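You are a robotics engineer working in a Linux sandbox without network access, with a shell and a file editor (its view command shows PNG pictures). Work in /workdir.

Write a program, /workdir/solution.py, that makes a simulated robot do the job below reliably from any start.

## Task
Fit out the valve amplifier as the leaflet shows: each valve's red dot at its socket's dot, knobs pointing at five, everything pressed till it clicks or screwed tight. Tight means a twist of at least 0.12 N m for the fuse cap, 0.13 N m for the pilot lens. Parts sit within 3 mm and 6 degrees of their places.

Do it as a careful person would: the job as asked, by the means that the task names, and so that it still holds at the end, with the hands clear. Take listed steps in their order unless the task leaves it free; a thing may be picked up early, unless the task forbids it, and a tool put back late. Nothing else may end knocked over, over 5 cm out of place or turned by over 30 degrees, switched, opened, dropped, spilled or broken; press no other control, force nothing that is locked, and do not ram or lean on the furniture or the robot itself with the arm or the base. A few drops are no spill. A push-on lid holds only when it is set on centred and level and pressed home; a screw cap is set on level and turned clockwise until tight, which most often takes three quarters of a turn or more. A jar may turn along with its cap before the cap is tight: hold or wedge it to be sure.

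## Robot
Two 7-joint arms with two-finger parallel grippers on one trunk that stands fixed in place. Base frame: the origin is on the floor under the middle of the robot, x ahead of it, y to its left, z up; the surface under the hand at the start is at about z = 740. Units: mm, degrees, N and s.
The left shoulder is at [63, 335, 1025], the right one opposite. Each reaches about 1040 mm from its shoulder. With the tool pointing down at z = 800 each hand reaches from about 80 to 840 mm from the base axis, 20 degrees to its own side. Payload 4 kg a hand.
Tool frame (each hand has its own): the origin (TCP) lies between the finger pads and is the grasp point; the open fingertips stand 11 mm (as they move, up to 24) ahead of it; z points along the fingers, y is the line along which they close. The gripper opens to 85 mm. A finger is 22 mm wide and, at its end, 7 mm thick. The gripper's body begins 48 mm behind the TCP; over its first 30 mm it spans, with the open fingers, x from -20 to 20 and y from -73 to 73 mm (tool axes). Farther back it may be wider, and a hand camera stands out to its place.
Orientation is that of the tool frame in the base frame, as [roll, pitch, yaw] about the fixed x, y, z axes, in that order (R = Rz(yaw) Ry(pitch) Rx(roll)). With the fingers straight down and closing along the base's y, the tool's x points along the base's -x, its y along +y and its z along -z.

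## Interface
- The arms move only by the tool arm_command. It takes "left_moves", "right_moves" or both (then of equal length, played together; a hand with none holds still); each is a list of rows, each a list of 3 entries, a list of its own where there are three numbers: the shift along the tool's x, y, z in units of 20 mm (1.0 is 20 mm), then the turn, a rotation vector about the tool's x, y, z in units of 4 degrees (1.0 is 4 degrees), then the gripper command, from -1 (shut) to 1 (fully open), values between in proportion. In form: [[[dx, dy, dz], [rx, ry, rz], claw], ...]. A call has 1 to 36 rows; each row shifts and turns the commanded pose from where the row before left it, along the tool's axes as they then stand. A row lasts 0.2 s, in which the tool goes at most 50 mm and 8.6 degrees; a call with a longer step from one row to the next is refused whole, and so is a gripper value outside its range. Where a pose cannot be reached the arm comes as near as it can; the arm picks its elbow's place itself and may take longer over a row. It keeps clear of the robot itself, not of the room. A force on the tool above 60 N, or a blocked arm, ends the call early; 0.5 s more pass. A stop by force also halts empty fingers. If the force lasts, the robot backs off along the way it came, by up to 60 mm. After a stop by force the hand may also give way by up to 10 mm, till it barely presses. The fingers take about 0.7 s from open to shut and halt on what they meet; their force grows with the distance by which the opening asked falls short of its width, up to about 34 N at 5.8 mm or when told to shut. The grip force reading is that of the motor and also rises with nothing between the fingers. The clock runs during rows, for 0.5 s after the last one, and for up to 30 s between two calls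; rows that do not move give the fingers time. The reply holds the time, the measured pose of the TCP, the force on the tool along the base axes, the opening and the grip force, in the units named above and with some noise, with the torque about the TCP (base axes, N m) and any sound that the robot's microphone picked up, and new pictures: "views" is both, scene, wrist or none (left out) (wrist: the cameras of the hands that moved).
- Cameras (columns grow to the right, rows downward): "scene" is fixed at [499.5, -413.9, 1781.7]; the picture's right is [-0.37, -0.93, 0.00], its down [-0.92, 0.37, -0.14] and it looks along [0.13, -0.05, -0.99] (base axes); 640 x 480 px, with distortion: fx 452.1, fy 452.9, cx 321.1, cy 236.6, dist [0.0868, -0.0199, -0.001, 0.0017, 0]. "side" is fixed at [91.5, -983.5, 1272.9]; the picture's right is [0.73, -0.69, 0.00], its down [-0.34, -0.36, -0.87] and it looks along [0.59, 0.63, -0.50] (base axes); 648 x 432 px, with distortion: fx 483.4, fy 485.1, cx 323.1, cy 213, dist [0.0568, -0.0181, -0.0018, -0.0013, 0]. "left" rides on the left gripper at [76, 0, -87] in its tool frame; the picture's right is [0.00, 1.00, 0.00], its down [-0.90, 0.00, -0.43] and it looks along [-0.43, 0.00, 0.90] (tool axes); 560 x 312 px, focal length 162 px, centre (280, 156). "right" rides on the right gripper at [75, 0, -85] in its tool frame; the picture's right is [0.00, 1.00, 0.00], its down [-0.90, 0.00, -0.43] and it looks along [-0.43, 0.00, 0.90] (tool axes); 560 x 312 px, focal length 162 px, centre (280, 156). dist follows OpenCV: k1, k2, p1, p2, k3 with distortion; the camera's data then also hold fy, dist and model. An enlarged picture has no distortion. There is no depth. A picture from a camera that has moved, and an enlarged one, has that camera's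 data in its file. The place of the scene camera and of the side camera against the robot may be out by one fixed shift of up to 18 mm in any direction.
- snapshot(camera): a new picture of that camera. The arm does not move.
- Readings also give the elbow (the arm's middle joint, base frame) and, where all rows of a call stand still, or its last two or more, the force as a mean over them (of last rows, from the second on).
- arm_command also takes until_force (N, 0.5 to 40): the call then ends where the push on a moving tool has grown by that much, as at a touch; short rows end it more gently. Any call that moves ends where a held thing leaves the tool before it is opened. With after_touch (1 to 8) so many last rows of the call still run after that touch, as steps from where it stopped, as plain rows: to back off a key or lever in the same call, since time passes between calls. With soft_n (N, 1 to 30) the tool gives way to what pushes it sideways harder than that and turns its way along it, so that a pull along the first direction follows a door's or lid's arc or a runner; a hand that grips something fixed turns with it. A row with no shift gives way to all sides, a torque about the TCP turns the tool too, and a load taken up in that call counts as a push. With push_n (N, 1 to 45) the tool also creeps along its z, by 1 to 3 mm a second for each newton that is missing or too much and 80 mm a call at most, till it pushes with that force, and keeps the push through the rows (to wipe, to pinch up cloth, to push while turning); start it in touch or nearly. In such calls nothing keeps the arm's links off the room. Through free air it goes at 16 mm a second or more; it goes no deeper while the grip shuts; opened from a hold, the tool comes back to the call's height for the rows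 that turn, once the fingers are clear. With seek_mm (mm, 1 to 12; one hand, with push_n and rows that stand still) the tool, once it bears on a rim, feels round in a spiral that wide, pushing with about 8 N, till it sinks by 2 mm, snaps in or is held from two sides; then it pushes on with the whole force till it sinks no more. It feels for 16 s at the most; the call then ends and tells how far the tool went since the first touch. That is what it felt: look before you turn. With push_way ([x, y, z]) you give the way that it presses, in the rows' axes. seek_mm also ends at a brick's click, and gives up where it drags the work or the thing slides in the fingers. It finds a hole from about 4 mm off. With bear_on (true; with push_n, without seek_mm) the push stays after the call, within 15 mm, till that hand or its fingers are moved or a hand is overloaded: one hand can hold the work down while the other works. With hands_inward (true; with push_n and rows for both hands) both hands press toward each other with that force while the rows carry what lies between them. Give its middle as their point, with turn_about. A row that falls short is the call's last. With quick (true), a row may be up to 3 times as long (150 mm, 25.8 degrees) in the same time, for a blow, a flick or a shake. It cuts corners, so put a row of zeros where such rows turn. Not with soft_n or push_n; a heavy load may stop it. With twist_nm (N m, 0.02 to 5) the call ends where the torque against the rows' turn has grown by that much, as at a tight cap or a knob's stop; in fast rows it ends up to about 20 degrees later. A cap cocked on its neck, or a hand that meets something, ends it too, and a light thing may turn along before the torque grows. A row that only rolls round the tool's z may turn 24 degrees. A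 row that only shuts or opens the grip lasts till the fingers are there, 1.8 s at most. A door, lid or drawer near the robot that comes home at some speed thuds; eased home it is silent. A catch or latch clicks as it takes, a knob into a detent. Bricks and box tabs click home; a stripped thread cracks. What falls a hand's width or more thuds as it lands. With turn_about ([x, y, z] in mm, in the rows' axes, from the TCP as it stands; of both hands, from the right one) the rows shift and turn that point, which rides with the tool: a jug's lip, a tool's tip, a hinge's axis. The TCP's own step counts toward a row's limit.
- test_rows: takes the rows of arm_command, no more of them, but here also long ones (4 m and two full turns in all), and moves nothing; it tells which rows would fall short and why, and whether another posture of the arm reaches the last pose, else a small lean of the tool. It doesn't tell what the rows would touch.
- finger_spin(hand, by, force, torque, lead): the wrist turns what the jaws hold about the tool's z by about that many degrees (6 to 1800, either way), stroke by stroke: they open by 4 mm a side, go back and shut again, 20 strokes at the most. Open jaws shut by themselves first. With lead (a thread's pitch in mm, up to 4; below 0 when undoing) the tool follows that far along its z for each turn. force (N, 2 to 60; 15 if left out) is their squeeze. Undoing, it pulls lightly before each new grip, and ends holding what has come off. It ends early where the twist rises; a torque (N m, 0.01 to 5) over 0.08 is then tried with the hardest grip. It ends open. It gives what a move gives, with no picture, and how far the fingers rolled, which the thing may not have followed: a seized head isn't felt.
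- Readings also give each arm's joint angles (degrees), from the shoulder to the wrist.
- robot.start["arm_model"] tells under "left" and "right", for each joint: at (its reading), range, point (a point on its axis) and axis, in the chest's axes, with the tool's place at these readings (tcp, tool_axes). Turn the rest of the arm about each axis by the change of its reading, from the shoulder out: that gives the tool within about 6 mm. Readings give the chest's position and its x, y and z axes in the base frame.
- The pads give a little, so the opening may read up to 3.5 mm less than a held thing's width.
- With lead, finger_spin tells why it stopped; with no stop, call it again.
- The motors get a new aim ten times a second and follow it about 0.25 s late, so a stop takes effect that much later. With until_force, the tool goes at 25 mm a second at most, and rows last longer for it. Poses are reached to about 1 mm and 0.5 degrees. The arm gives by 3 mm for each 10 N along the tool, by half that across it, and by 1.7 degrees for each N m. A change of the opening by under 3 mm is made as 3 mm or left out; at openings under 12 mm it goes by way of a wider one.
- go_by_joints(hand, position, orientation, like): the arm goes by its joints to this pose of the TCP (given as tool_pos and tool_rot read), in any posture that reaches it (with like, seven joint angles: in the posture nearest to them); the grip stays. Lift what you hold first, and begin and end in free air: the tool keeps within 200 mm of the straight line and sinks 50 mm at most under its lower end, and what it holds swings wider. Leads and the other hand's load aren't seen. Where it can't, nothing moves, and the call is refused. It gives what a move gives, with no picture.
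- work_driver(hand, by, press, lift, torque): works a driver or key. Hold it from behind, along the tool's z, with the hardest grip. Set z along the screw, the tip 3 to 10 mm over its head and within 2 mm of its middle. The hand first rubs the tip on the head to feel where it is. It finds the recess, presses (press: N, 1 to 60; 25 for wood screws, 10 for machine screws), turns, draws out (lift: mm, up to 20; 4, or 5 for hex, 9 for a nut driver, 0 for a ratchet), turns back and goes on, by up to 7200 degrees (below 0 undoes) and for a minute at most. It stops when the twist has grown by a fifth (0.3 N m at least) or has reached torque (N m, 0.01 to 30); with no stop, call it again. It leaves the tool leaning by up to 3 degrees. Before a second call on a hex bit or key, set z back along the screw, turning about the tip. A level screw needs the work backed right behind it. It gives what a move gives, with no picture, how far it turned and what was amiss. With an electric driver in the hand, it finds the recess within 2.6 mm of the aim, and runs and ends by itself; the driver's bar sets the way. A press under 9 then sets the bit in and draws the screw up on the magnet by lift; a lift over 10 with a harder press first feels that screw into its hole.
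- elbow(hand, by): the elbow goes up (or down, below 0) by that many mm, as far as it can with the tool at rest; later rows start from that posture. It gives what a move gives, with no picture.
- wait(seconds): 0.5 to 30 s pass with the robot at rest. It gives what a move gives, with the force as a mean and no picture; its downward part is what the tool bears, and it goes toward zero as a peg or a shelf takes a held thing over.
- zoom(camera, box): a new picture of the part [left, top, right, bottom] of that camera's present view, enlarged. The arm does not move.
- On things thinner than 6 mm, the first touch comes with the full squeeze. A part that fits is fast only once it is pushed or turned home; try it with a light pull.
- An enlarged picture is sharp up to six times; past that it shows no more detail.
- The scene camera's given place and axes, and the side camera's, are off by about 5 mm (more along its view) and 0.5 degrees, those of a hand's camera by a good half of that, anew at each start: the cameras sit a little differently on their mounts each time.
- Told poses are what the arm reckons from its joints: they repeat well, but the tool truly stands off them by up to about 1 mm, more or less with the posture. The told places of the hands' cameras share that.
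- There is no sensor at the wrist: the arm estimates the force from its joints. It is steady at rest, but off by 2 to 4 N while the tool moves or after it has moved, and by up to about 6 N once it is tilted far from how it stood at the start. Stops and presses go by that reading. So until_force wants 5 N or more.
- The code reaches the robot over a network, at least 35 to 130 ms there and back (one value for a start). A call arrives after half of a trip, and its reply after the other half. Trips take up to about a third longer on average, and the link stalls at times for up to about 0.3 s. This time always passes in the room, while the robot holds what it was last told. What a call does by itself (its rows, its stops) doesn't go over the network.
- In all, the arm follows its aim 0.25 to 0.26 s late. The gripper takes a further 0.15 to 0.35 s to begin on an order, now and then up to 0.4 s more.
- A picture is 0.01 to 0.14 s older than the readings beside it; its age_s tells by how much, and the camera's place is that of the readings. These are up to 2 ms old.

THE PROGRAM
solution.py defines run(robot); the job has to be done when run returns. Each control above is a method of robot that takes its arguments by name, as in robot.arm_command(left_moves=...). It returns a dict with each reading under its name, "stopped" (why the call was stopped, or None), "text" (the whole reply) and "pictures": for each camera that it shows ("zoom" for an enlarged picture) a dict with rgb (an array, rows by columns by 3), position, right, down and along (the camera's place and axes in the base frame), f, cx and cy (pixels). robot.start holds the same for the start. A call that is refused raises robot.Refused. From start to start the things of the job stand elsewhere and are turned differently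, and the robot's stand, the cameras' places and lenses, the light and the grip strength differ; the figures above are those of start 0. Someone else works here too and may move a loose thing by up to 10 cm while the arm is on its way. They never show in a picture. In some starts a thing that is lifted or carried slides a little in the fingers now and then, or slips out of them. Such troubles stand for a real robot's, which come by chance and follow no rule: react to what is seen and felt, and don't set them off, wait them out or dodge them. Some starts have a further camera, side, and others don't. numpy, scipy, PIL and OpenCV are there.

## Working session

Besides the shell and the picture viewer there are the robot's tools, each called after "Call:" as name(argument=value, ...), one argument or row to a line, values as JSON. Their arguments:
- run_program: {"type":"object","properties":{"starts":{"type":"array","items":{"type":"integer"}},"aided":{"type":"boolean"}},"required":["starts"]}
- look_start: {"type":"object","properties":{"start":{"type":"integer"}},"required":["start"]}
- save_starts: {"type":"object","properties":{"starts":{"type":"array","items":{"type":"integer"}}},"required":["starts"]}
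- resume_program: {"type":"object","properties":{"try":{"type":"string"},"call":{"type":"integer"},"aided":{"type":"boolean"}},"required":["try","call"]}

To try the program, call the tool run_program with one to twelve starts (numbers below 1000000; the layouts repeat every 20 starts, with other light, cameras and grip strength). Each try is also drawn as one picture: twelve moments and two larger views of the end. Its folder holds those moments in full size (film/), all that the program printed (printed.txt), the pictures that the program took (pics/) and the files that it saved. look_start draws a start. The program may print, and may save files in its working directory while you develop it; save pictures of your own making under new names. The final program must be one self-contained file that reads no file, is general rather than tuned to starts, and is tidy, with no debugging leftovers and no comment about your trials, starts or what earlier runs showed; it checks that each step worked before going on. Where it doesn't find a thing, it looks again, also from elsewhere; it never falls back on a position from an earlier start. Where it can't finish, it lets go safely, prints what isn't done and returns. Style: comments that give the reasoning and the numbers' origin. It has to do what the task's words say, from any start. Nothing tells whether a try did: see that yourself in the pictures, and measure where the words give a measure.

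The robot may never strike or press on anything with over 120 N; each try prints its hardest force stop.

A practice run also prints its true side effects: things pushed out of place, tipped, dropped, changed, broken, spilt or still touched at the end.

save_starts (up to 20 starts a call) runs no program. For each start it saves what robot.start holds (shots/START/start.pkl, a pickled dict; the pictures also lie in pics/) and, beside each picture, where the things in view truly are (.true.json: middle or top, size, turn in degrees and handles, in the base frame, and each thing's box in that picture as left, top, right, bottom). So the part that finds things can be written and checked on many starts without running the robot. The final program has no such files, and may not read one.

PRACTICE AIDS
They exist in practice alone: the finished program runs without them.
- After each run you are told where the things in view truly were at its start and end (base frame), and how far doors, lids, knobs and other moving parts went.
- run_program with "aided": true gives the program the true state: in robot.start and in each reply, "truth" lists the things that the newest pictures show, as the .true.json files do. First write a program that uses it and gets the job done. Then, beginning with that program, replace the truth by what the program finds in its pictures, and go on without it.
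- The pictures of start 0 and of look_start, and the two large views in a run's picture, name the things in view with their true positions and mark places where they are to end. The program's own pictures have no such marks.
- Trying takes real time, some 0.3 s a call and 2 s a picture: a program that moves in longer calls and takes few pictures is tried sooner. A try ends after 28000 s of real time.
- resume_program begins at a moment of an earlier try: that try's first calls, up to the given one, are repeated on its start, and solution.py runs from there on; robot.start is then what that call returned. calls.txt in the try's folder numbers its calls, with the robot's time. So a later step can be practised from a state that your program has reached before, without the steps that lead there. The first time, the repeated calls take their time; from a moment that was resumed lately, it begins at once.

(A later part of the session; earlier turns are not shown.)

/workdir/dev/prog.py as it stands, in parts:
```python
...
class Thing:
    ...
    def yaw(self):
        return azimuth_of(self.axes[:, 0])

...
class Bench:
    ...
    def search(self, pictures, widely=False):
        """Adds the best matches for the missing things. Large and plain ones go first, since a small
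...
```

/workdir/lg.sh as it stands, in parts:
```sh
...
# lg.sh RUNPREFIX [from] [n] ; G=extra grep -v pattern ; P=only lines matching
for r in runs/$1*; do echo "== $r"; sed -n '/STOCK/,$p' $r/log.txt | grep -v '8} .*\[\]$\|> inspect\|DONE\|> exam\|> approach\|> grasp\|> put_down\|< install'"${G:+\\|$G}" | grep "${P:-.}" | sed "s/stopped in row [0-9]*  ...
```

```bash
cd /workdir && sh() { awk -v a=$2 -v b=$3 '$2>=a && $2<=b' runs/$1/log.txt | grep -v '> exam\|> grasp\|> inspect\|> put_down' | sed "s/stopped in row [0-9]* (right hand): the force on the tool changed by as much as was asked[^']*/TOUCH/; s/stopped in row 10 (right hand): it sank[^']*/SANK/; s/the right tool went since the first touch:/went/; s/ valve//g; s/ s0.00//g; s/arm_co //; s/array//g; s/'//g; s/  */ /g; s/\[ /[/g; s/ \]/]/g; s/^ *[0-9]* //" | cut -c1-${W:-190}; }; declare -f sh | sed 's/^sh /sl /' > sl.sh; echo 'sl "$@"' >> sl.sh; chmod +x sl.sh; sh 039_start164 688 726; echo; sh 039_start169 690 708; echo; sh 039_start167 680 700
```

```text
689 < inspect knob [674.7 -460.7 808.1] yaw-0.0 [T [2.3 0.7 -0.1] y-90.0 t0]
689 < install True
689 > fit_part knob [674.6 -525.3 808.1] yaw-0.0
689 > install knob [533.6 -573.1 750.6] yaw157.5 s1.70 [T [-1.6 1.1 -0.6] y67.0 t0] ([-6. 0. 38.], A[-180. -16. 0.], 12, 32.00) knob [674.6 -525.3 808.1] yaw-0.0
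694 {until_force: 8} [539.1 -576. 778.3] F [-0.5 0.6 2.1] w 32.0 []
696 {} [586.4 -557.5 825.8] F [0.3 0.8 0.3] w 0.0 [stopped in row 11 (right hand): the held thing left the tool; the commanded pose is now the measured one]
696 ! install stopped in row 11 (right hand): the held thing left the tool; the commanded pose is now the measured one
696 > recover stopped in row 11 (right hand): the held thing left the tool; the commanded pose is now the measured one
697 > look_again knob [585.1 -551.4 798.1] yaw101.0
702 < examine knob [593.4 -602.6 750.6] yaw97.5 s0.88 [T [1.6 -3.4 -0.6] y19.0 t180]
702 STOCK missing {}
702 > install knob [593.4 -602.6 750.6] yaw97.5 s0.88 [T [1.6 -3.4 -0.6] y19.0 t180] ([0. 0. 38.8], A[0. 0. 0.], 12, 32.00) knob [674.6 -525.3 808.1] yaw-0.0
704 MOVED pointer knob [562.0, -520.0, 750.0] -91.0 0 -> [560.0, -532.0, 750.0] 20.0 180
708 ! grasp the knob is no longer where it was
708 ! install the knob is no longer where it was
708 > recover the knob is no longer where it was
708 > look_again knob [593.4 -602.6 750.6] yaw97.5 s0.88
713 < examine knob [559.4 -531.5 750.6] yaw-70.5 s1.06 [T [0.6 -0.5 -0.6] y20.0 t180]
713 STOCK missing {}
713 > install knob [559.4 -531.5 750.6] yaw-70.5 s1.06 [T [0.6 -0.5 -0.6] y20.0 t180] ([0. 0. 38.8], A[0. 0. 0.], 12, 32.00) knob [674.6 -525.3 808.1] yaw-0.0
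718 {until_force: 8} [559.4 -531.5 778.5] F [-0.8 1.7 0.6] w 32.0 []
720 ! grasp the fingers did not shut to the width of the knob
720 ! install the fingers did not shut to the width of the knob
720 > recover the fingers did not shut to the width of the knob
721 > look_again knob [559.4 -531.5 750.6] yaw-70.5 s1.06 [T [0.6 -0.5 -0.6] y20.0 t180]
726 < examine knob [558.6 -531.9 750.6] yaw-70.5 s1.08 [T [1.4 -0.1 -0.6] y20.0 t180]
726 STOCK missing {}
726 > install knob [505.9 -681.7 750.6] yaw119.3 s1.67 [T [-0.9 1.7 -0.6] y29.0 t0] ([-6. 0. 38.], A[-180. -16. 0.], 12, 32.00) knob [674.6 -525.3 808.1] yaw-0.0

694 INHAND guard rail A [-0.3 10.1 -2.] w 8.0 [(([1.1, -1.3, 1.2]), -90.0, 1)] yaw 180
695 {until_force: 8} [738.7 -322.4 943.9] F [3.1 -0.7 -1.1] w 8.0 []
696 MOVED guard rail [741.0, -324.0, 869.0] -90.0 1 -> [741.0, -324.0, 864.0] -90.0 1
696 {until_force: 6.0} [739. -321.9 938.3] F [0.4 -1.7 -0.6] w 7.6 [TOUCH]
697 MOVED guard rail [741.0, -324.0, 864.0] -90.0 1 -> [738.0, -326.0, 864.0] -88.0 2
697 {push_n: 8, seek_mm: 4} [736.1 -323.3 937.4] F [2.4 -1.9 7.4] w 7.6 [went [-3.1, -1.1, -0.9]]
698 MOVED guard rail [738.0, -326.0, 864.0] -88.0 2 -> [739.0, -324.0, 864.0] -90.0 2
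699 MOVED guard rail [739.0, -324.0, 864.0] -90.0 2 -> [738.0, -327.0, 864.0] -89.0 1
699 {push_n: 8, seek_mm: 8} [736.5 -326.7 936.5] F [4.6 -1.2 5.6] w 8.0 [went [-1.0, -4.8, -1.1]]
701 MOVED guard rail [738.0, -327.0, 864.0] -89.0 1 -> [734.0, -324.0, 864.0] -91.0 4
701 {push_n: 8, seek_mm: 12} [732.6 -319. 935.2] F [-0.2 -4. 6.5] w 8.0 [went [-4.2, 4.8, -1.0]]
702 MOVED guard rail [734.0, -324.0, 864.0] -91.0 4 -> [740.0, -325.0, 864.0] -90.0 3
703 {push_n: 28, soft_n: 2} [738.5 -320.4 934.8] F [-0.8 -2.2 27.3] w 8.0 []
705 MOVED guard rail [740.0, -325.0, 864.0] -90.0 3 -> [740.0, -321.0, 863.0] -90.0 7
708 ! install the guard rail is not in its place
708 > recover the guard rail is not in its place
708 > look_again guard rail [739.8 -323.1 844.] yaw-0.1

681 INHAND guard rail A [0.1 10.1 -2.] w 8.1 [(([0.9, -0.9, 0.]), -90.0, 1)] yaw 0
682 {until_force: 8} [737.4 -322.8 944.3] F [-1.5 1.4 0.9] w 8.1 []
683 MOVED guard rail [740.0, -324.0, 869.0] -90.0 1 -> [740.0, -324.0, 864.0] -90.0 1
683 {until_force: 6.0} [737.4 -322.5 938.7] F [0.1 2.3 1.2] w 8.1 [TOUCH]
684 MOVED guard rail [740.0, -324.0, 864.0] -90.0 1 -> [738.0, -324.0, 864.0] -90.0 3
684 {push_n: 8, seek_mm: 4} [735.4 -320.4 937.8] F [-1. 1.5 7.9] w 8.1 [went [-2.5, 1.9, -1.0]]
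686 MOVED guard rail [738.0, -324.0, 864.0] -90.0 3 -> [735.0, -326.0, 864.0] -90.0 1
686 {push_n: 8, seek_mm: 8} [732.1 -324.9 937.1] F [2.2 1.2 6.3] w 7.6 [went [-5.2, -3.1, -1.3]]
687 MOVED guard rail [735.0, -326.0, 864.0] -90.0 1 -> [739.0, -325.0, 864.0] -90.0 2
688 MOVED guard rail [739.0, -325.0, 864.0] -90.0 2 -> [734.0, -322.0, 864.0] -89.0 3
688 {push_n: 8, seek_mm: 12} [731.6 -318.1 936.] F [-3. 0.5 8.6] w 7.6 [went [-4.8, 4.3, -1.0]]
689 MOVED guard rail [734.0, -322.0, 864.0] -89.0 3 -> [740.0, -323.0, 864.0] -89.0 2
690 {push_n: 28, soft_n: 2} [738.5 -319.8 935.3] F [-1.6 3.3 27.] w 7.6 []
692 MOVED guard rail [740.0, -323.0, 864.0] -89.0 2 -> [741.0, -319.0, 863.0] -90.0 6
695 < inspect guard rail [739.7 -320.5 843.9] yaw-0.3 [T [0.3 0.5 0.1] y-90.0 t2]
695 < install True
```

```bash
cd /workdir && ./sl.sh 039_start168 286 346; echo; ./sl.sh 039_start168 668 692; grep -h MOVED runs/039_start16[478]/log.txt | grep -v 'rail\|knob' | sed 's/ valve//; s/\.0//g' | cut -c5-120 | head -50
```

```text
286 {until_force: 8} [446.3 -595.6 829.] F [0.4 -0.1 1.1] w 50.8 []
289 INHAND power A [112.4 -20.1 -0.] w 29.3 [(([1.2, 2.2, -22.3]), -90.0, 10)] yaw 180
290 {until_force: 8} [793.4 -490.2 918.7] F [-0.5 2.9 3.1] w 29.3 [TOUCH]
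290 ! install the power touches too early, so it has slid in the fingers
290 > recover the power touches too early, so it has slid in the fingers
293 INHAND power A [97.5 -19.7 -0.] w 29.3 [(([1.7, 3. , -22.1]), -105.0, 12)] yaw 165
294 {until_force: 5} [443.6 -564.1 851.9] F [1.5 2.1 2.3] w 29.3 [TOUCH]
301 ! put_down the power did not stay where it was put
301 > look_again power [444.5 -569. 789.4] yaw165.0
309 < examine power [442.6 -616.5 756.4] L-95 s0.99 [T [0.4 -1.5 -0.4] y171.0 t91]
309 STOCK missing {}
309 > restage power [442.6 -616.5 756.4] L-95 s0.99 [T [0.4 -1.5 -0.4] y171.0 t91] ([-13.8 0. 62.2], A[0. 62. 0.], 33.00, 53.00)
318 < examine power [442.7 -616.5 756.4] L-95 s0.98 [T [0.3 -1.5 -0.4] y171.0 t91]
322 {until_force: 8} [441.1 -629.1 769.6] F [0.3 -0.7 -1.1] w 53.2 []
326 INHAND power A [-149.7 62. -0.2] w 31.2 [(([-1.2, -0.5, 2.]), -160.0, 2)] yaw -150
327 {until_force: 5} [455.9 -562.1 800.1] F [-1.9 0.9 4.7] w 31.2 [TOUCH]
329 MOVED pointer knob [515.0, -560.0, 750.0] -169.0 0 -> [524.0, -561.0, 750.0] -153.0 0
334 ! put_down the power did not stay where it was put
334 ! restage the power did not stay where it was put
334 > recover the power did not stay where it was put
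334 > look_again power [444.5 -569. 789.4] yaw-150.0
339 < examine knob [523. -558.6 750.1] yaw-62.5 s1.63 [T [1. -2.4 -0.1] y-153.0 t0]
344 < examine power [413.4 -468.6 756.4] L31 s1.02 [T [0.6 0.6 -0.4] y117.0 t92]
344 STOCK missing {}
344 > restage power [413.4 -468.6 756.4] L31 s1.02 [T [0.6 0.6 -0.4] y117.0 t92] ([-13.8 0. 62.2], A[0. 62. 0.], 33.00, 53.00)

671 < inspect shield can [733.2 -521.3 825.5] yaw-0.0 [T [0.8 -0.7 0.5] y76.0 t0]
671 < install True
671 > fit_part shield can [733.5 -573.2 825.5] yaw-0.0
671 > restage shield can [572.4 -634.3 754.] L142 s1.39 [T [0.6 -0.7 -0.] y142.0 t90] ([-19.5 -5.2 38.1], A[15. 70. 0.], 29.00, 49.00)
676 {until_force: 8} [568.3 -623.8 772.9] F [1.3 1.7 4.] w 49.1 []
678 ! grasp the fingers did not shut to the width of the shield can
678 ! restage the fingers did not shut to the width of the shield can
678 > recover the fingers did not shut to the width of the shield can
679 > look_again shield can [572.4 -634.3 754.] L142 s1.39
690 < examine shield can [494.3 -605.8 754.] L149 s1.29 [T [-0.3 -0.2 -0.] y59.0 t90]
690 STOCK missing {}
690 > restage shield can [494.3 -605.8 754.] L149 s1.29 [T [-0.3 -0.2 -0.] y59.0 t90] ([-18. 4.8 41.4], A[-15. 80. -0.], 29.00, 49.00)
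 147 MOVED rectifier [443, -571, 783] 61 1 -> [441, -571, 783] 61 1
 151 MOVED rectifier [795, -444, 854] -89 1 -> [795, -443, 846] -89 1
 152 MOVED rectifier [795, -443, 846] -89 1 -> [795, -443, 838] -89 0
 170 MOVED power [794, -545, 861] -90 0 -> [795, -545, 853] -90 0
 171 MOVED power [795, -545, 853] -90 0 -> [795, -545, 845] -90 0
 185 MOVED power [795, -545, 845] -90 0 -> [795, -546, 845] -94 1
 227 MOVED power [795, -496, 862] -94 1 -> [795, -496, 857] -94 1
 228 MOVED power [795, -496, 857] -94 1 -> [796, -493, 851] -94 1
 230 MOVED power [796, -493, 851] -94 1 -> [796, -494, 845] -93 1
 244 MOVED power [796, -494, 845] -93 1 -> [795, -494, 845] -90 0
 287 MOVED preamp [733, -470, 842] -90 1 -> [734, -470, 829] -90 0
 288 MOVED preamp [734, -470, 829] -90 0 -> [734, -470, 823] -90 0
 349 MOVED preamp [733, -523, 841] -90 0 -> [734, -522, 829] -90 1
 350 MOVED preamp [734, -522, 829] -90 1 -> [734, -522, 823] -90 1
 364 MOVED preamp [734, -522, 823] -90 1 -> [735, -522, 823] -87 2
 377 MOVED preamp [735, -522, 823] -87 2 -> [735, -522, 823] -91 2
 408 MOVED preamp [444, -571, 768] 62 1 -> [445, -569, 781] 132 90
 452 MOVED preamp [733, -574, 841] -90 0 -> [734, -574, 829] -90 1
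 453 MOVED preamp [734, -574, 829] -90 1 -> [734, -574, 823] -90 1
 498 MOVED shield can [734, -470, 828] 47 0 -> [734, -470, 826] 48 0
 541 MOVED shield can [734, -522, 828] 32 0 -> [734, -522, 826] 32 0
 572 MOVED shield can [733, -575, 837] -61 0 -> [734, -574, 828] -61 0
 574 MOVED shield can [734, -574, 828] -61 0 -> [734, -574, 826] -61 0
 589 MOVED pilot bulb [677, -389, 820] 46 1 -> [678, -390, 806] 46 1
 121 MOVED rectifier [794, -443, 854] -90 0 -> [795, -443, 846] -90 0
 122 MOVED rectifier [795, -443, 846] -90 0 -> [796, -443, 838] -91 1
 168 MOVED power [794, -545, 861] -90 0 -> [795, -545, 853] -90 1
 169 MOVED power [795, -545, 853] -90 1 -> [795, -545, 845] -90 0
 204 MOVED power [795, -493, 861] -90 0 -> [795, -494, 854] -90 0
 205 MOVED power [795, -494, 854] -90 0 -> [796, -494, 845] -89 1
 223 MOVED preamp [735, -470, 841] -90 0 -> [735, -470, 829] -90 1
 224 MOVED preamp [735, -470, 829] -90 1 -> [735, -470, 823] -90 2
 285 MOVED preamp [734, -522, 841] -90 1 -> [734, -522, 829] -90 1
 286 MOVED preamp [734, -522, 829] -90 1 -> [735, -522, 823] -89 1
 326 MOVED preamp [440, -582, 811] -73 46 -> [445, -570, 818] -36 0
 346 MOVED preamp [734, -574, 842] -90 1 -> [734, -574, 829] -90 1
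 347 MOVED preamp [734, -574, 829] -90 1 -> [735, -574, 823] -89 1
 392 MOVED shield can [733, -470, 837] 43 0 -> [734, -470, 828] 43 1
 394 MOVED shield can [734, -470, 828] 43 1 -> [734, -470, 826] 43 0
 436 MOVED shield can [734, -523, 837] 28 0 -> [735, -521, 828] 28 1
 438 MOVED shield can [735, -521, 828] 28 1 -> [734, -522, 826] 28 0
 502 MOVED shield can [733, -575, 837] -51 0 -> [735, -573, 828] -53 0
 504 MOVED shield can [735, -573, 828] -53 0 -> [734, -574, 826] -54 0
 519 MOVED pilot bulb [678, -389, 820] 176 0 -> [679, -390, 806] 176 0
 140 MOVED rectifier [446, -565, 783] -4 3 -> [446, -568, 783] -4 0
 156 MOVED rectifier [795, -443, 855] -90 1 -> [795, -442, 846] -90 1
 157 MOVED rectifier [795, -442, 846] -90 1 -> [795, -443, 838] -91 0
 200 MOVED power [795, -544, 862] -92 0 -> [795, -545, 854] -92 0
 201 MOVED power [795, -545, 854] -92 0 -> [795, -544, 845] -91 1
 215 MOVED power [795, -544, 845] -91 1 -> [795, -544, 845] -88 1
```

```bash
cd /workdir && ./sl.sh 039_start164 171 194; ./sl.sh 039_start164 350 384 | grep -v '{'; grep -h '< inspect' runs/039*/log.txt | grep valve | python3 -c "
import sys,re
for l in sys.stdin:
    m=re.search(r'inspect (\w+).*yaw(\S+) .* y(\S+) t(\d+)',l)
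    if m: print(m[1][:3],'%.1f'%((float(m[2])-float(m[3])+90+180)%360-180),end='; ')"
```

```text
171 MOVED power [795.0, -545.0, 853.0] -90.0 0 -> [795.0, -545.0, 845.0] -90.0 0
171 {push_n: 30, soft_n: 2} [790.8 -546.7 884.2] F [-3.2 0.8 28.4] w 31.2 [heard: snap]
179 < inspect power [795.2 -544.8 845.2] yaw-176.0 [T [-0.2 -0.2 -0.2] y-90.0 t0]
183 {until_force: 8} [792. -542.8 884.1] F [-0.5 -0.8 2.] w 51.2 []
185 MOVED power [795.0, -545.0, 845.0] -90.0 0 -> [795.0, -546.0, 845.0] -94.0 1
192 < inspect power [794.5 -545.9 845.2] yaw-179.9 [T [0.5 -0.1 -0.2] y-94.0 t1]
192 < install True
192 > fit_part power [794.6 -494.4 845.2] yaw180.0
192 > restage power [382.2 -274.8 756.9] L38 s1.11 [T [0.8 0.8 -0.9] y-48.0 t92] ([-13.8 0. 62.2], A[0. 62. 0.], 33.00, 53.00)
350 MOVED preamp [734.0, -522.0, 829.0] -90.0 1 -> [734.0, -522.0, 823.0] -90.0 1
358 < inspect preamp [732.1 -522.7 822.9] yaw176.9 [T [1.9 0.7 0.1] y-90.0 t0]
364 MOVED preamp [734.0, -522.0, 823.0] -90.0 1 -> [735.0, -522.0, 823.0] -87.0 2
371 < inspect preamp [733.4 -522.8 822.9] yaw-176.3 [T [1.6 0.8 0.1] y-87.0 t2]
377 MOVED preamp [735.0, -522.0, 823.0] -87.0 2 -> [735.0, -522.0, 823.0] -91.0 2
384 < inspect preamp [732.9 -522.9 822.9] yaw178.6 [T [2.1 0.9 0.1] y-91.0 t2]
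384 < install True
384 > fit_part preamp [733.6 -574.3 822.9] yaw180.0
384 > make_room preamp (inf, <bound method trace.<locals>.mk.<locals>.g of <<run_path>.Fitter object at 0x7fae65fb4980>>, preamp [626.3 -293.6 750.9] L-10 s1.06 [T [0.7 0.6 -0.9] y-98.0 t91]
384 < make_room (<bound method trace.<locals>.mk.<locals>.g of <<run_path>.Fitter object at 0x7fae65fb4980>>, preamp [626.3 -293.6 750.9] L-10 s1.06 [T [0.7 0.6 -0.9] y-98.0 t91], (1.41, pre
384 > nudge preamp [626.3 -293.6 750.9] L-10 s1.06 [T [0.7 0.6 -0.9] y-98.0 t91] (1.41, preamp [656.3 -293.7 750.9] L-0, [582.7 -289. 768.4], A[-0. 0. 0.], [34. -0. -0.], False)
rec 0.3; pow 4.0; pow 4.1; pow -0.7; pow 0.4; pre -0.3; pre -3.1; pre 0.7; pre -0.4; pre -0.1; rec 0.5; pow -0.6; pow -0.6; pre -1.5; pre 1.9; pre -0.3; pre 0.1; pre -0.5; rec -0.1; pow -2.6; pow -7.0; pow 6.9; pow -1.2; pow -3.8; pow -0.2; pow 0.3; pre 0.4; pre 0.8; pre -0.2; rec 0.3; pow 2.7; pow 0.4; pre 0.3; pre 2.5; pre 0.3; pre 0.3; 
```

```bash
cd /workdir && wc -l src/*.py && cat src/00_head.py src/10_base.py src/20_shapes.py src/25_parts.py
```

```text
   15 src/00_head.py
   65 src/10_base.py
  153 src/20_shapes.py
   55 src/25_parts.py
  192 src/30_pictures.py
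  216 src/40_bench.py
   50 src/45_relief.py
  138 src/50_arm.py
  128 src/55_holds.py
  241 src/60_looking.py
  196 src/70_moving.py
  213 src/80_fitting.py
   19 src/90_run.py
 1681 total
"""Fits out the valve amplifier with the right arm, in the leaflet's order.

Every thing is a small model of convex solids. The same models are matched to the hand camera's
pictures, tell what hides what, and make a height map that the hand is kept above.
Units: mm, degrees, N.
"""
import collections
import functools
import itertools

import cv2
import numpy as np
from scipy import ndimage
from scipy.optimize import least_squares
from scipy.spatial.transform import Rotation
UP = np.array([0.0, 0.0, 1.0])


class Trouble(Exception):
    """A step did not work; the caller looks again and tries once more."""

    def __init__(self, text, *lost):
        super().__init__(text)
        self.lost = lost  # the things that may no longer be where they were


def vec(*values):
    return np.array(values, float)


def unit(v):
    return v / (np.linalg.norm(v, axis=-1, keepdims=True) + 1e-12)


def ramp(x, low, high):
    return np.clip((x - low) / (high - low), 0, 1)


def turn(axis, degrees):
    return Rotation.from_rotvec(unit(np.asarray(axis, float)) * np.radians(degrees)).as_matrix()


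def level(azimuth):
    """The level unit vector (or vectors) with this azimuth."""
    a = np.radians(azimuth)
    return np.stack([np.cos(a), np.sin(a), 0 * a], -1)


def azimuth_of(v):
    return np.degrees(np.arctan2(v[1], v[0]))


def wrap(degrees, about=0.0):
    return (degrees - about + 180) % 360 - 180 + about


def angle_between(a, b):
    return np.degrees(np.arccos(np.clip(unit(a) @ unit(b), -1, 1)))


def grid(*ranges):
    """All combinations of the given values, one to a row."""
    return np.stack(np.meshgrid(*ranges, indexing="ij"), -1).reshape(-1, len(ranges)).astype(float)


def attitude(heading, pitch=0.0, roll=0.0):
    """The tool's axes. With pitch and roll zero the fingers point down and the camera is on the
    side of `heading`. Pitch swings the fingers toward that side and keeps the closing line level;
    roll tips the closing line."""
    angles = np.stack(np.broadcast_arrays(heading, roll, np.negative(pitch)), -1)
    turnings = Rotation.from_euler("ZXY", angles.reshape(-1, 3), degrees=True).as_matrix()
    return turnings.reshape(*angles.shape, 3) * [1, -1, -1]


def angles_of(axes):
    """Heading, pitch and roll: the inverse of attitude()."""
    heading = azimuth_of(axes[:, 1]) + 90
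    roll = -np.degrees(np.arcsin(np.clip(axes[2, 1], -1, 1)))
    fingers = (turn(UP, heading) @ turn([1, 0, 0], roll)).T @ axes[:, 2]
    return vec(wrap(heading), np.degrees(np.arctan2(fingers[0], -fingers[2])), roll)
# ---------------------------------------------------------------- shapes

COLOURS = ("grey", "smoky", "bright", "pale", "black", "white", "red", "green", "brown", "pine", "gold", "glint")
SHINY = ("grey", "smoky", "bright", "pale", "black", "brown")  # seen at a slant, these only mirror or let through what is around them


def spread(length, step):
    """Fractions at the middles of equal pieces of about `step`."""
    n = max(1, round(length / step))
    return (np.arange(n) + 0.5) / n


class Solid:
    """A convex stack of polygons, with sample points on its skin and its edges. The colours are
    those of the bottom, of each band and of the top; None where the look can't be foretold."""

    def __init__(self, rings, colours, step, clear=False):
        self.corners, self.colours, self.clear = np.concatenate(rings), colours, clear
        n = len(rings[0])
        lid = unit(rings[-1].mean(0) - rings[0].mean(0))
        # The bottom and the top are bands that shrink to a point.
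        rings = [0 * rings[0] + rings[0].mean(0), *rings, 0 * rings[-1] + rings[-1].mean(0)]
        normals, offsets, skin, edges = [], [], [], []
        for band, (low, high) in enumerate(zip(rings, rings[1:])):
            low2, high2 = np.roll(low, -1, 0), np.roll(high, -1, 0)
            cap = band in (0, len(colours) - 1)
            normals.append(np.tile(lid if band else -lid, (n, 1)) if cap else unit(np.cross(high2 - low, high - low2)))
            offsets.append(np.sum(normals[-1] * low, 1))
            rise = spread(np.linalg.norm(high - low, axis=1).mean(), step)[:, None]
            for i in range(n):
                face, up = band * n + i, high[i] - low[i]
                across = spread(max(np.linalg.norm(low2[i] - low[i]), np.linalg.norm(high2[i] - high[i])), step)
                da, db = (low2[i] - low[i]) / len(across), (high2[i] - high[i]) / len(across)
                for s in across * len(across):
                    a, b = low[i] + s * da, high[i] + s * db
                    area = np.linalg.norm(np.cross(da + rise * (db - da), b - a), axis=1) / len(rise)
                    skin.append(np.c_[a + rise * (b - a), area, 0 * area + face, 0 * area + band])
                    edges += [[*a, *da, face, face - n]] if band else []
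                edges += [] if cap else [[*(low[i] + t * up), *up / len(rise), face, band * n + (i - 1) % n] for t in rise]
        self.normals, self.offsets = np.concatenate(normals), np.concatenate(offsets)
        self.skin, self.edges = np.concatenate(skin), np.array(edges)
        self.faces = self.edges[:, 6:].astype(int)
        self.sharp = np.prod(self.normals[self.faces], 1).sum(1) < 0.8
        self.planes = np.c_[self.normals, self.offsets][n - 1:1 - n]

    def crossing(self, points, ways):
        """Where the lines point + t * way enter and leave; they miss where that is out of order."""
        slope = ways @ self.planes[:, :3].T
        t = (self.planes[:, 3] - points @ self.planes[:, :3].T) / np.where(np.abs(slope) < 1e-9, 1e-9, slope)
        return np.where(slope <= -1e-9, t, -1e9).max(1), np.where(slope > -1e-9, t, 1e9).min(1)


def lathe(outline, colours, at=(0, 0), clear=False):
    """A round solid from (height, radius) pairs."""
    rings = [level(np.arange(20) * 18.0) * radius + [*at, height] for height, radius in outline]
    return Solid(rings, colours, np.clip(outline[0][1] / 3.5, 1.5, 8), clear)


def drum(low, high, radius, side=None, top=None, bottom=None, **how):
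    return lathe([(low, radius), (high, radius)], (bottom, side, top), **how)


def prism(polygon, zs, side=None, top=None, step=8.0):
    return Solid([np.c_[polygon, [z] * len(polygon)] for z in zs], (None, side, top), step)


def block(xs, ys, zs, side=None, top=None, step=8.0):
    (x0, x1), (y0, y1) = sorted(xs), sorted(ys)
    return prism([(x0, y0), (x1, y0), (x1, y1), (x0, y1)], zs, side, top, step)


class Shape:
    """Solids in a frame of their own: the origin is the middle of the foot, z the upright axis."""

    def __init__(self, name, *solids, turned=True, droop=0.0, dot=None):
        self.name, self.solids = name, solids
        self.turned = turned  # it looks the same from all round
        self.droop = droop  # lying, its top end is lower by this angle
        self.dot = dot  # radius and height of a valve's red dot on its side
        corners = np.concatenate([s.corners for s in solids])
        self.length = corners[:, 2].max()
        self.radius = np.linalg.norm(corners[:, :2], axis=1).max()
        self.size = np.linalg.norm(corners - UP * self.length / 2, axis=1).max()
        self.hull = np.concatenate([s.edges[:, :3] for s in solids] + [s.skin[:, :3] for s in solids])

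    def hides(self, points, eye, own=False):
        ways = unit(eye - points)
        hidden = np.zeros(len(points), bool)
        for solid in self.solids:
            if not (own and solid.clear):
                enter, leave = solid.crossing(points, ways)
                hidden |= (leave > np.maximum(enter, 0) + 1.5) & (enter < np.linalg.norm(eye - points, axis=1))
        return hidden

    def seen_from(self, eye):
        """The skin (point, colour, weight) and the edges (point, way across, weight) in sight. A
        band weighs as the root of its apparent area, so that small marks have a say too."""
        skin, edges = [np.zeros((0, 5))], []
        for solid in self.solids:
            slant = np.sum(solid.normals[solid.skin[:, 4].astype(int)] * unit(eye - solid.skin[:, :3]), 1)
            for band, colour in enumerate(solid.colours):
                area = solid.skin[:, 3] * slant * (ramp(slant, 0.45, 0.8) if colour in SHINY else 1)
                chosen = np.flatnonzero((solid.skin[:, 5] == band) & (area > 0)) if colour else []
                if len(chosen):
                    chosen = chosen[~self.hides(solid.skin[chosen, :3], eye, True)]
                    weight = area[chosen] / np.sqrt(area[chosen].sum() + 20)
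                    skin.append(np.c_[solid.skin[chosen, :3], np.full(len(chosen), COLOURS.index(colour)), weight])
            one, other = (solid.normals @ eye > solid.offsets)[solid.faces].T
            shown = solid.edges[(one != other) | (one & solid.sharp & (not solid.clear))]
            across = np.cross(shown[:, 3:6], unit(eye - shown[:, :3]))
            edges.append(np.c_[shown[:, :3], unit(across), np.linalg.norm(across, axis=1)])
        edges = np.concatenate(edges)
        return np.concatenate(skin), edges[~self.hides(edges[:, :3], eye, True)]


class Thing:
    """A shape at a place. The x axis points to a valve's dot, or along a knob's pointer."""

    def __init__(self, shape, foot, axes):
        self.shape, self.foot, self.axes = shape, foot, axes
        self.score, self.views = 0.0, []  # how well it matches, and the close pictures of it as it stands

    @property
    def middle(self):
        return self.at(UP * self.shape.length / 2)

    @property
    def top(self):
        return self.at(UP * self.shape.length)

    @property
    def standing(self):
        return self.axes[2, 2] > 0.7

    @property
    def yaw(self):
        return azimuth_of(self.axes[:, 0])

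    def at(self, local):
        return self.foot + local @ self.axes.T

    def local(self, points):
        return (points - self.foot) @ self.axes

    def moved(self, shift, turning=np.eye(3)):
        return Thing(self.shape, self.middle + shift + turning @ (self.foot - self.middle), turning @ self.axes)

    def hides(self, points, eye):
        ways = unit(points - eye)
        near = np.linalg.norm(np.cross(ways, self.middle - eye), axis=1) < self.shape.size
        if near.any():
            near[near] = self.shape.hides(self.local(points[near]), self.local(eye))
        return near
# ---------------------------------------------------------------- the kit
# Sizes were measured on enlarged pictures of the parts, to about half a millimetre.


def valve(name, base, radius, length, micas, droop, dot):
    """Pins and base, clear glass, gold rods up to the grey anode between two mica discs, a mirrored dome."""
    start, shoulder = base[-1].corners[:, 2].max(), length - 0.55 * radius
    dome = [(shoulder + 0.55 * radius * np.sin(a), radius * np.cos(a)) for a in (0, 0.45, 0.9, 1.35)]
    return Shape(name, *base, drum(start, shoulder, radius, clear=True), drum(start + 1, micas[0] - 1.5, 2.8, "gold"),
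                 drum(*micas, 0.68 * radius, "smoky"), *[drum(h - 0.5, h + 0.5, radius - 2.2, "glint") for h in micas],
                 lathe(dome, (None, None, "grey", "bright", "grey")), droop=droop, dot=dot)


RECTIFIER = valve("rectifier valve", [drum(0, 12, 9.5), drum(12, 31, 16.5, "brown")], 14.5, 86, (41.5, 70.5), 3.5, (16.5, 22))
POWER = valve("power valve", [drum(0, 12, 9.5), drum(12, 31, 16.5, "black")], 15.5, 100, (41.5, 83.5), 2, (16.5, 22))
PREAMP = valve("preamp valve", [drum(0, 7, 6.2)], 10.5, 56, (16.8, 44.3), 1, (10.5, 29.5))
CAN = Shape("shield can", drum(0, 56, 14.5, "bright", "bright"))
BULB = Shape("pilot bulb", drum(0, 10, 4.4),
             lathe([(10, 4.4), (15, 5.3), (20, 5.2), (23.5, 3.7), (25, 1.5)], (None, *["white"] * 5)))
FUSE = Shape("fuse", drum(0, 6, 3.1, "pale"), drum(6, 26, 3, clear=True), drum(26, 32, 3.1, "pale", "pale"))
LENS = Shape("pilot lens", drum(0, 12, 9.5, "grey"), lathe([(12, 9.5), (25, 9.5), (29, 5.5)], (None, *["green"] * 3)))
CAP = Shape("fuse cap", drum(0, 20.5, 9.7, "black", "black"))
KNOB = Shape("knob", drum(0, 7, 11.1, "red", "red"),
             prism([(-13.6, -5), (-2.5, -5.75), (17.5, -1.2), (17.5, 1.2), (-2.5, 5.75), (-13.6, 5)], (7, 21), "red", "red", 2),
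             block((0, 16.4), (-0.9, 0.9), (21, 21.2), None, "white", 1.5), turned=False)
RACK = Shape("valve rack", block((-91, 91), (-56, 56), (0, 22), None, "pine"), turned=False)
STAND = Shape("rail stand", block((-40.5, 40.5), (-63, 63), (0, 20), None, "pine"), turned=False)
FUSE_BLOCK = Shape("fuse block", block((-48.5, 48.5), (-20, 20), (0, 16), None, "pine", 5), turned=False)


def rod(start, end):
    """A piece of a rail's chromed tube, in its x-z plane."""
    ring = level(np.arange(20) * 18.0) @ turn([0, 1, 0], np.degrees(np.arctan2(end[0] - start[0], end[1] - start[1]))).T * 4
    return Solid([ring + (x, 0, z) for x, z in (start, end)], (None, "bright", None), 3)


# A rail's x axis lies along its bar. Its bends have a radius of 16.
ARCH = [(-48, 120), (-45.9, 128), (-40, 133.9), (-32, 136), (32, 136), (40, 133.9), (45.9, 128), (48, 120)]
RAIL = Shape("guard rail", *[drum(0, 120, 4, at=(x, 0)) for x in (-48, 48)],
             *map(rod, ARCH, ARCH[1:]), turned=False)

PLATE = 53.5  # the chassis plate above the bench
# Places on the plate, from its middle: x to the rear, y to the left.
OCTAL_SOCKETS = [(55, 47), (55, -4), (55, -55)]
NOVAL_SOCKETS = [(-6, 20), (-6, -32), (-6, -84)]
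SOCKET_DOTS = np.array([(x - 25.5, y, 0) for x, y in OCTAL_SOCKETS] + [(x - 20, y, 0) for x, y in NOVAL_SOCKETS])
FUSE_HOLDER, PILOT_HOLDER = (-12, 100), (-62, 100)
SHAFTS = [(-65, 30), (-65, -35), (-65, -100)]
RAIL_PLACES = [(0, -167), (0, 167)]  # the far one first, or the near one would be in its way
CHASSIS = Shape("chassis", block((-95, 95), (-180, 180), (-PLATE, 0), step=40),
                block((27, 88), (82, 154), (0, 62), step=40), block((30, 88), (-154, -92), (0, 56), step=40),
                *[drum(0, 12.8, 16.5, at=p) for p in OCTAL_SOCKETS], *[drum(0, 14.3, 12, at=p) for p in NOVAL_SOCKETS],
                drum(0, 8, 11, at=FUSE_HOLDER), drum(0, 8.5, 11, at=PILOT_HOLDER), *[drum(0, 15, 5, at=p) for p in SHAFTS])
# The ledge behind the chassis and the leaflet on it, in the chassis' frame.
LEDGE = Shape("ledge", block((128, 250), (-700, 700), (-PLATE, 30), step=200), block((145, 250), (-230, 220), (30, 200), step=200))
```

```bash
cd /workdir && cat src/80_fitting.py src/90_run.py
```

```text
# ---------------------------------------------------------------- the job

# The leaflet's steps 2 to 8. The middle valves come last: the fingers need least room there.
STEPS = [(RECTIFIER, OCTAL_SOCKETS[0]), (POWER, OCTAL_SOCKETS[2]), (POWER, OCTAL_SOCKETS[1]),
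         *[(PREAMP, p) for p in NOVAL_SOCKETS], *[(CAN, p) for p in NOVAL_SOCKETS],
         (BULB, PILOT_HOLDER), (FUSE, FUSE_HOLDER), (LENS, PILOT_HOLDER), (CAP, FUSE_HOLDER), *[(KNOB, p) for p in SHAFTS],
         *[(RAIL, p) for p in RAIL_PLACES]]


class Fitter(Mover):
    def home_of(self, shape, place):
        """The sockets' dots are toward the front; a knob's five is toward the rear."""
        chassis = self.bench.chassis
        return upright(shape, chassis.at(vec(*place, HANDLING[shape].home)), chassis.yaw + 180 * bool(shape.dot))

    def plan(self, home):
        """The next move toward fitting a part: a function and its arguments."""
        if home.shape is RAIL:
            return self.plan_rail(home)
        shape, holds, moves = home.shape, top_holds(home.shape), []
        seat_costs = holds.rate(home, self.arm, self.relief())[0]
        if HANDLING[shape].ending == "tight":
            seat_costs[holds.axes[..., 2, 2] > -0.999] = np.inf
        if shape.turned and not shape.dot:
            seat_costs = seat_costs.min(0)
        for part in self.bench.parts(shape):
            if part.standing:
                costs, openings = holds.rate(part, self.arm, self.relief(part))
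                cost, hold = holds.best(costs + seat_costs, openings)
                moves.append((cost, self.install, part, hold, home))
                cost, hold = holds.best(costs, openings)
            else:
                cost, hold = self.easiest_hold(part, self.relief(part))
            moves.append((cost + 12, self.restage, part, hold))
        if not moves:
            raise Trouble(f"no {shape.name} is to be seen")
        cost, *move = min(moves, key=lambda m: m[0])
        return move if cost < 30 else self.make_room(shape, (cost - 12, *move))

    def plan_rail(self, home):
        """The stand slides a little when a rail is drawn, so the rails are looked at afresh."""
        holds, moves = rail_holds(), []
        seat_costs = np.minimum(*[holds.rate(home.moved(0, turn(UP, a)), self.arm, self.relief())[0][:, :1] for a in (0, 180)])
        for old in self.bench.parts(RAIL):
            rail = self.examine(old)
            if not rail:
                raise Trouble("a guard rail is no longer where it was", old)
            self.bench.replace(old, rail)
            costs, openings = holds.rate(rail, self.arm, self.relief(rail))
            moves.append((*holds.best(costs + seat_costs, openings), rail))
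        cost, hold, rail = min(moves, key=lambda m: m[0], default=(np.inf, None, None))
        if not np.isfinite(cost):
            raise Trouble("the fingers can't get at a guard rail")
        return self.install, rail, hold, home

    def draw_rail(self):
        """Out of the stand's 16 mm holes, the bar settles between the pads: the legs swing in line
        with the fingers, but for the last 2 degrees."""
        self.arm.go(self.arm.aim[0] + 30 * UP, step=5)
        foot = self.carried().foot
        roll = angles_of(self.hold.axes)[2]
        swing = turn(self.hold.axes.T @ level(angles_of(self.hold.axes)[0]), roll - np.clip(roll, -2, 2))
        bar = self.held.at(UP * 136)
        self.held = Thing(RAIL, bar + swing @ (self.held.foot - bar), swing @ self.held.axes)
        self.arm.go(self.arm.aim[0] + 1.3 * (foot - self.carried().foot) * [1, 1, 0], step=10)  # away from the ledge behind

    def hemmed_in(self, part):
        """The share of the bench round the part that is taken up by holders and chassis, or by the rails' side."""
        around = part.middle + np.insert(grid(*[np.arange(-60, 61, 10)] * 2), 2, 0, 1)
        taken = self.relief(*self.bench.parts(*KIT)).under(around, 1) > self.bench.level + 5
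        return np.mean(taken | (self.bench.chassis.local(around)[:, 0] > 0))

    def make_room(self, shape, fallback):
        """Shifts a part that has no good hold, or else takes a neighbour out of its way."""
        moves = [fallback]
        for part in self.bench.parts(shape):
            for stroke in sorted(self.strokes(part), key=lambda s: s.cost):
                cost = stroke.cost + min(self.easiest_hold(stroke.after, self.relief(part))[0], 40 + 30 * self.hemmed_in(stroke.after))
                moves.append((cost, self.nudge, part, stroke))
                if cost < 16:
                    break
        if min(m[0] for m in moves) > 25:
            for part, other in itertools.product(self.bench.parts(shape), self.bench.parts(*KIT)):
                if other is not part and other.shape not in (RAIL, FUSE) and np.linalg.norm((other.middle - part.middle)[:2]) < 110:
                    cost, hold = self.easiest_hold(other, self.relief(other))
                    moves.append((cost + min(self.easiest_hold(part, self.relief(part, other))[0], 60), self.restage, other, hold))
        cost, *move = min(moves, key=lambda m: m[0])
        if not np.isfinite(cost):
            raise Trouble(f"the fingers can't get at the {shape.name}")
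        return move

    def install(self, part, hold, home):
        arm, how = self.arm, HANDLING[part.shape]
        self.grasp(part, hold)
        if part.shape is RAIL:
            self.draw_rail()
        same_every = 180 if part.shape is RAIL else 15 if part.shape.turned and not part.shape.dot else 360
        attitudes = np.array([turn(UP, a) @ home.axes for a in range(0, 360, same_every)])
        positions, axes = tool_for(self.held, home.foot, attitudes)
        costs, openings = rate_poses(positions, axes, hold.width, arm, self.relief())
        i = costs.argmin()
        self.travel(positions[i] + UP * (how.entry + SLIDE), axes[i])
        self.insert(positions[i], axes[i], how)
        self.bench.fitted.append(home)
        self.let_go(openings[i] or hold.opening)
        self.set_right(home)
        return True

    def insert(self, position, axes, how):
        """Takes the held part from above its place to its home. The holes leave about 0.6 mm of play,
        so a part often lands on the rim. It feels for its hole lightly: a firm push there would tilt it."""
        arm, name = self.arm, self.held.shape.name
        arm.clicked = False
        if arm.follow([(position + UP * (how.entry + 4), axes)], 5, until_force=8):
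            arm.feel(position - 3 * UP)
        elif self.held.shape not in (RAIL, FUSE):  # those two would not stand on the bench to be taken afresh
            raise Trouble(f"the {name} touches too early, so it has slid in the fingers")
        if how.ending == "tight":
            return self.screw()
        for reach in (4, 8, 12) if self.held.shape is RAIL else (2, 4):
            if arm.position[2] > position[2] + how.loose + 2 and not arm.clicked:
                arm.press(8, seek_mm=reach)
                self.ease_off(position, axes)
        if arm.position[2] > position[2] + how.loose + 5.5:
            raise Trouble(f"the {name} does not find its hole")
        for options in ({"soft_n": 2}, {"seek_mm": 2}, {}):
            if not arm.clicked:
                arm.press(how.push, **options)
                self.ease_off(position, axes)
            if arm.clicked or how.ending == "depth":
                return
        raise Trouble(f"the {name} does not click home")

    def ease_off(self, position, axes):
        """Takes the push off (the arm gives 3 mm for 10 N), and the sideways drift that came with it."""
        arm = self.arm
        arm.go(vec(*position[:2], arm.position[2] + 0.3 * max(arm.force[2] - 4, 0)), axes, 3)

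    def screw(self):
        arm = self.arm
        for _ in range(4):
            arm.read(self.robot.finger_spin(hand="right", by=720, force=15, torque=0.2, lead=1))
            arm.aim = arm.position, arm.axes
            if "rose to the torque" in arm.stopped:
                return
        raise Trouble("the thread did not come tight")

    def inspect(self, home):
        """The fitted part as close pictures show it, or None. Its foot can only be in its place, so a
        shift of its top is a lean."""
        self.arm.opening = 85
        shape, others = home.shape, [self.bench.chassis] + [t for t in self.bench.fitted if not covers(home, t.foot[None])[0]]
        found = fit(home, [self.close_look(home)], others)
        if found.score < LEAST_SCORE - 0.15 or np.linalg.norm(found.foot - home.foot) > 8:
            return None
        lean = (found.foot - home.foot) / shape.length * (shape.length > 50)
        found = Thing(shape, found.foot - lean * shape.length, Rotation.from_rotvec(np.cross(UP, lean)).as_matrix() @ found.axes)
        if shape.dot:
            front = self.close_look(home, home.yaw + vec(0, 15, -15))
            return with_dot(centred(found, front), [front], others)
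        return found

    def set_right(self, home):
        """Turns and straightens a fitted part till it is within half of what the task allows."""
        for _ in range(4):
            found = self.inspect(home)
            if not found:
                self.bench.fitted.remove(home)
                raise Trouble(f"the {home.shape.name} is not in its place", home)
            if HANDLING[home.shape].ending != "click" or Rotation.from_matrix(found.axes @ home.axes.T).magnitude() < np.radians(3) \
                    and np.linalg.norm(found.middle - home.middle) < 1.5:
                return
            holds = top_holds(home.shape)
            costs, openings = holds.rate(found, self.arm, self.relief(home))
            cost, hold = holds.best(costs + holds.rate(home, self.arm, self.relief(home))[0], openings)
            if not np.isfinite(cost):
                return
            self.grasp(found, hold)
            self.arm.go(*tool_for(self.held, home.foot, home.axes), 1)
            self.let_go(hold.opening)

    def fit_part(self, home):
        for _ in range(12):
            try:
                move, *arguments = self.plan(home)
                if move(*arguments):
                    return
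            except Trouble as trouble:
                self.recover(trouble)
        raise Trouble(f"the {home.shape.name} could not be fitted")

    def recover(self, trouble):
        """Puts down what is still held; if that doesn't settle where everything is, looks again."""
        arm, lost = self.arm, list(trouble.lost)
        try:
            if self.held and grips(arm.width, self.hold):
                return self.put_down()
        except Trouble as next_trouble:
            lost += next_trouble.lost
        if self.held:
            lost.append(self.carried())
            self.let_go(arm.width + 7)
        self.rise()
        self.look_again(*lost)

    def retire(self):
        """Puts down what is still held and lifts the hand clear."""
        try:
            if self.held:
                self.recover(Trouble("a part is still in the hand"))
            self.travel(self.arm.nimble + 50 * UP, attitude(-20, 10))
        except Trouble as trouble:
            print(f"The hand stays where it is: {trouble}.")
def park_left_arm(robot):
    """The left hand starts over the bench; it goes up and out to its own side."""
    start = robot.start
    axes = Rotation.from_euler("xyz", start["left_tool_rot"], degrees=True).as_matrix()
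    step = axes.T @ (vec(380, 480, 1080) - start["left_tool_pos"]) / 16
    robot.arm_command(left_moves=[[(step / 20).tolist(), [0, 0, 0], 1]] * 16, views="none")


def run(robot):
    fitter, left = Fitter(robot), list(STEPS)
    try:
        park_left_arm(robot)
        fitter.take_stock(fitter.find_chassis())
        while left:
            fitter.fit_part(fitter.home_of(*left[0]))
            left.pop(0)
    except (Trouble, robot.Refused) as trouble:
        print(f"Stopped: {trouble}. Not fitted: {', '.join(shape.name for shape, _ in left)}.")
    fitter.retire()
```

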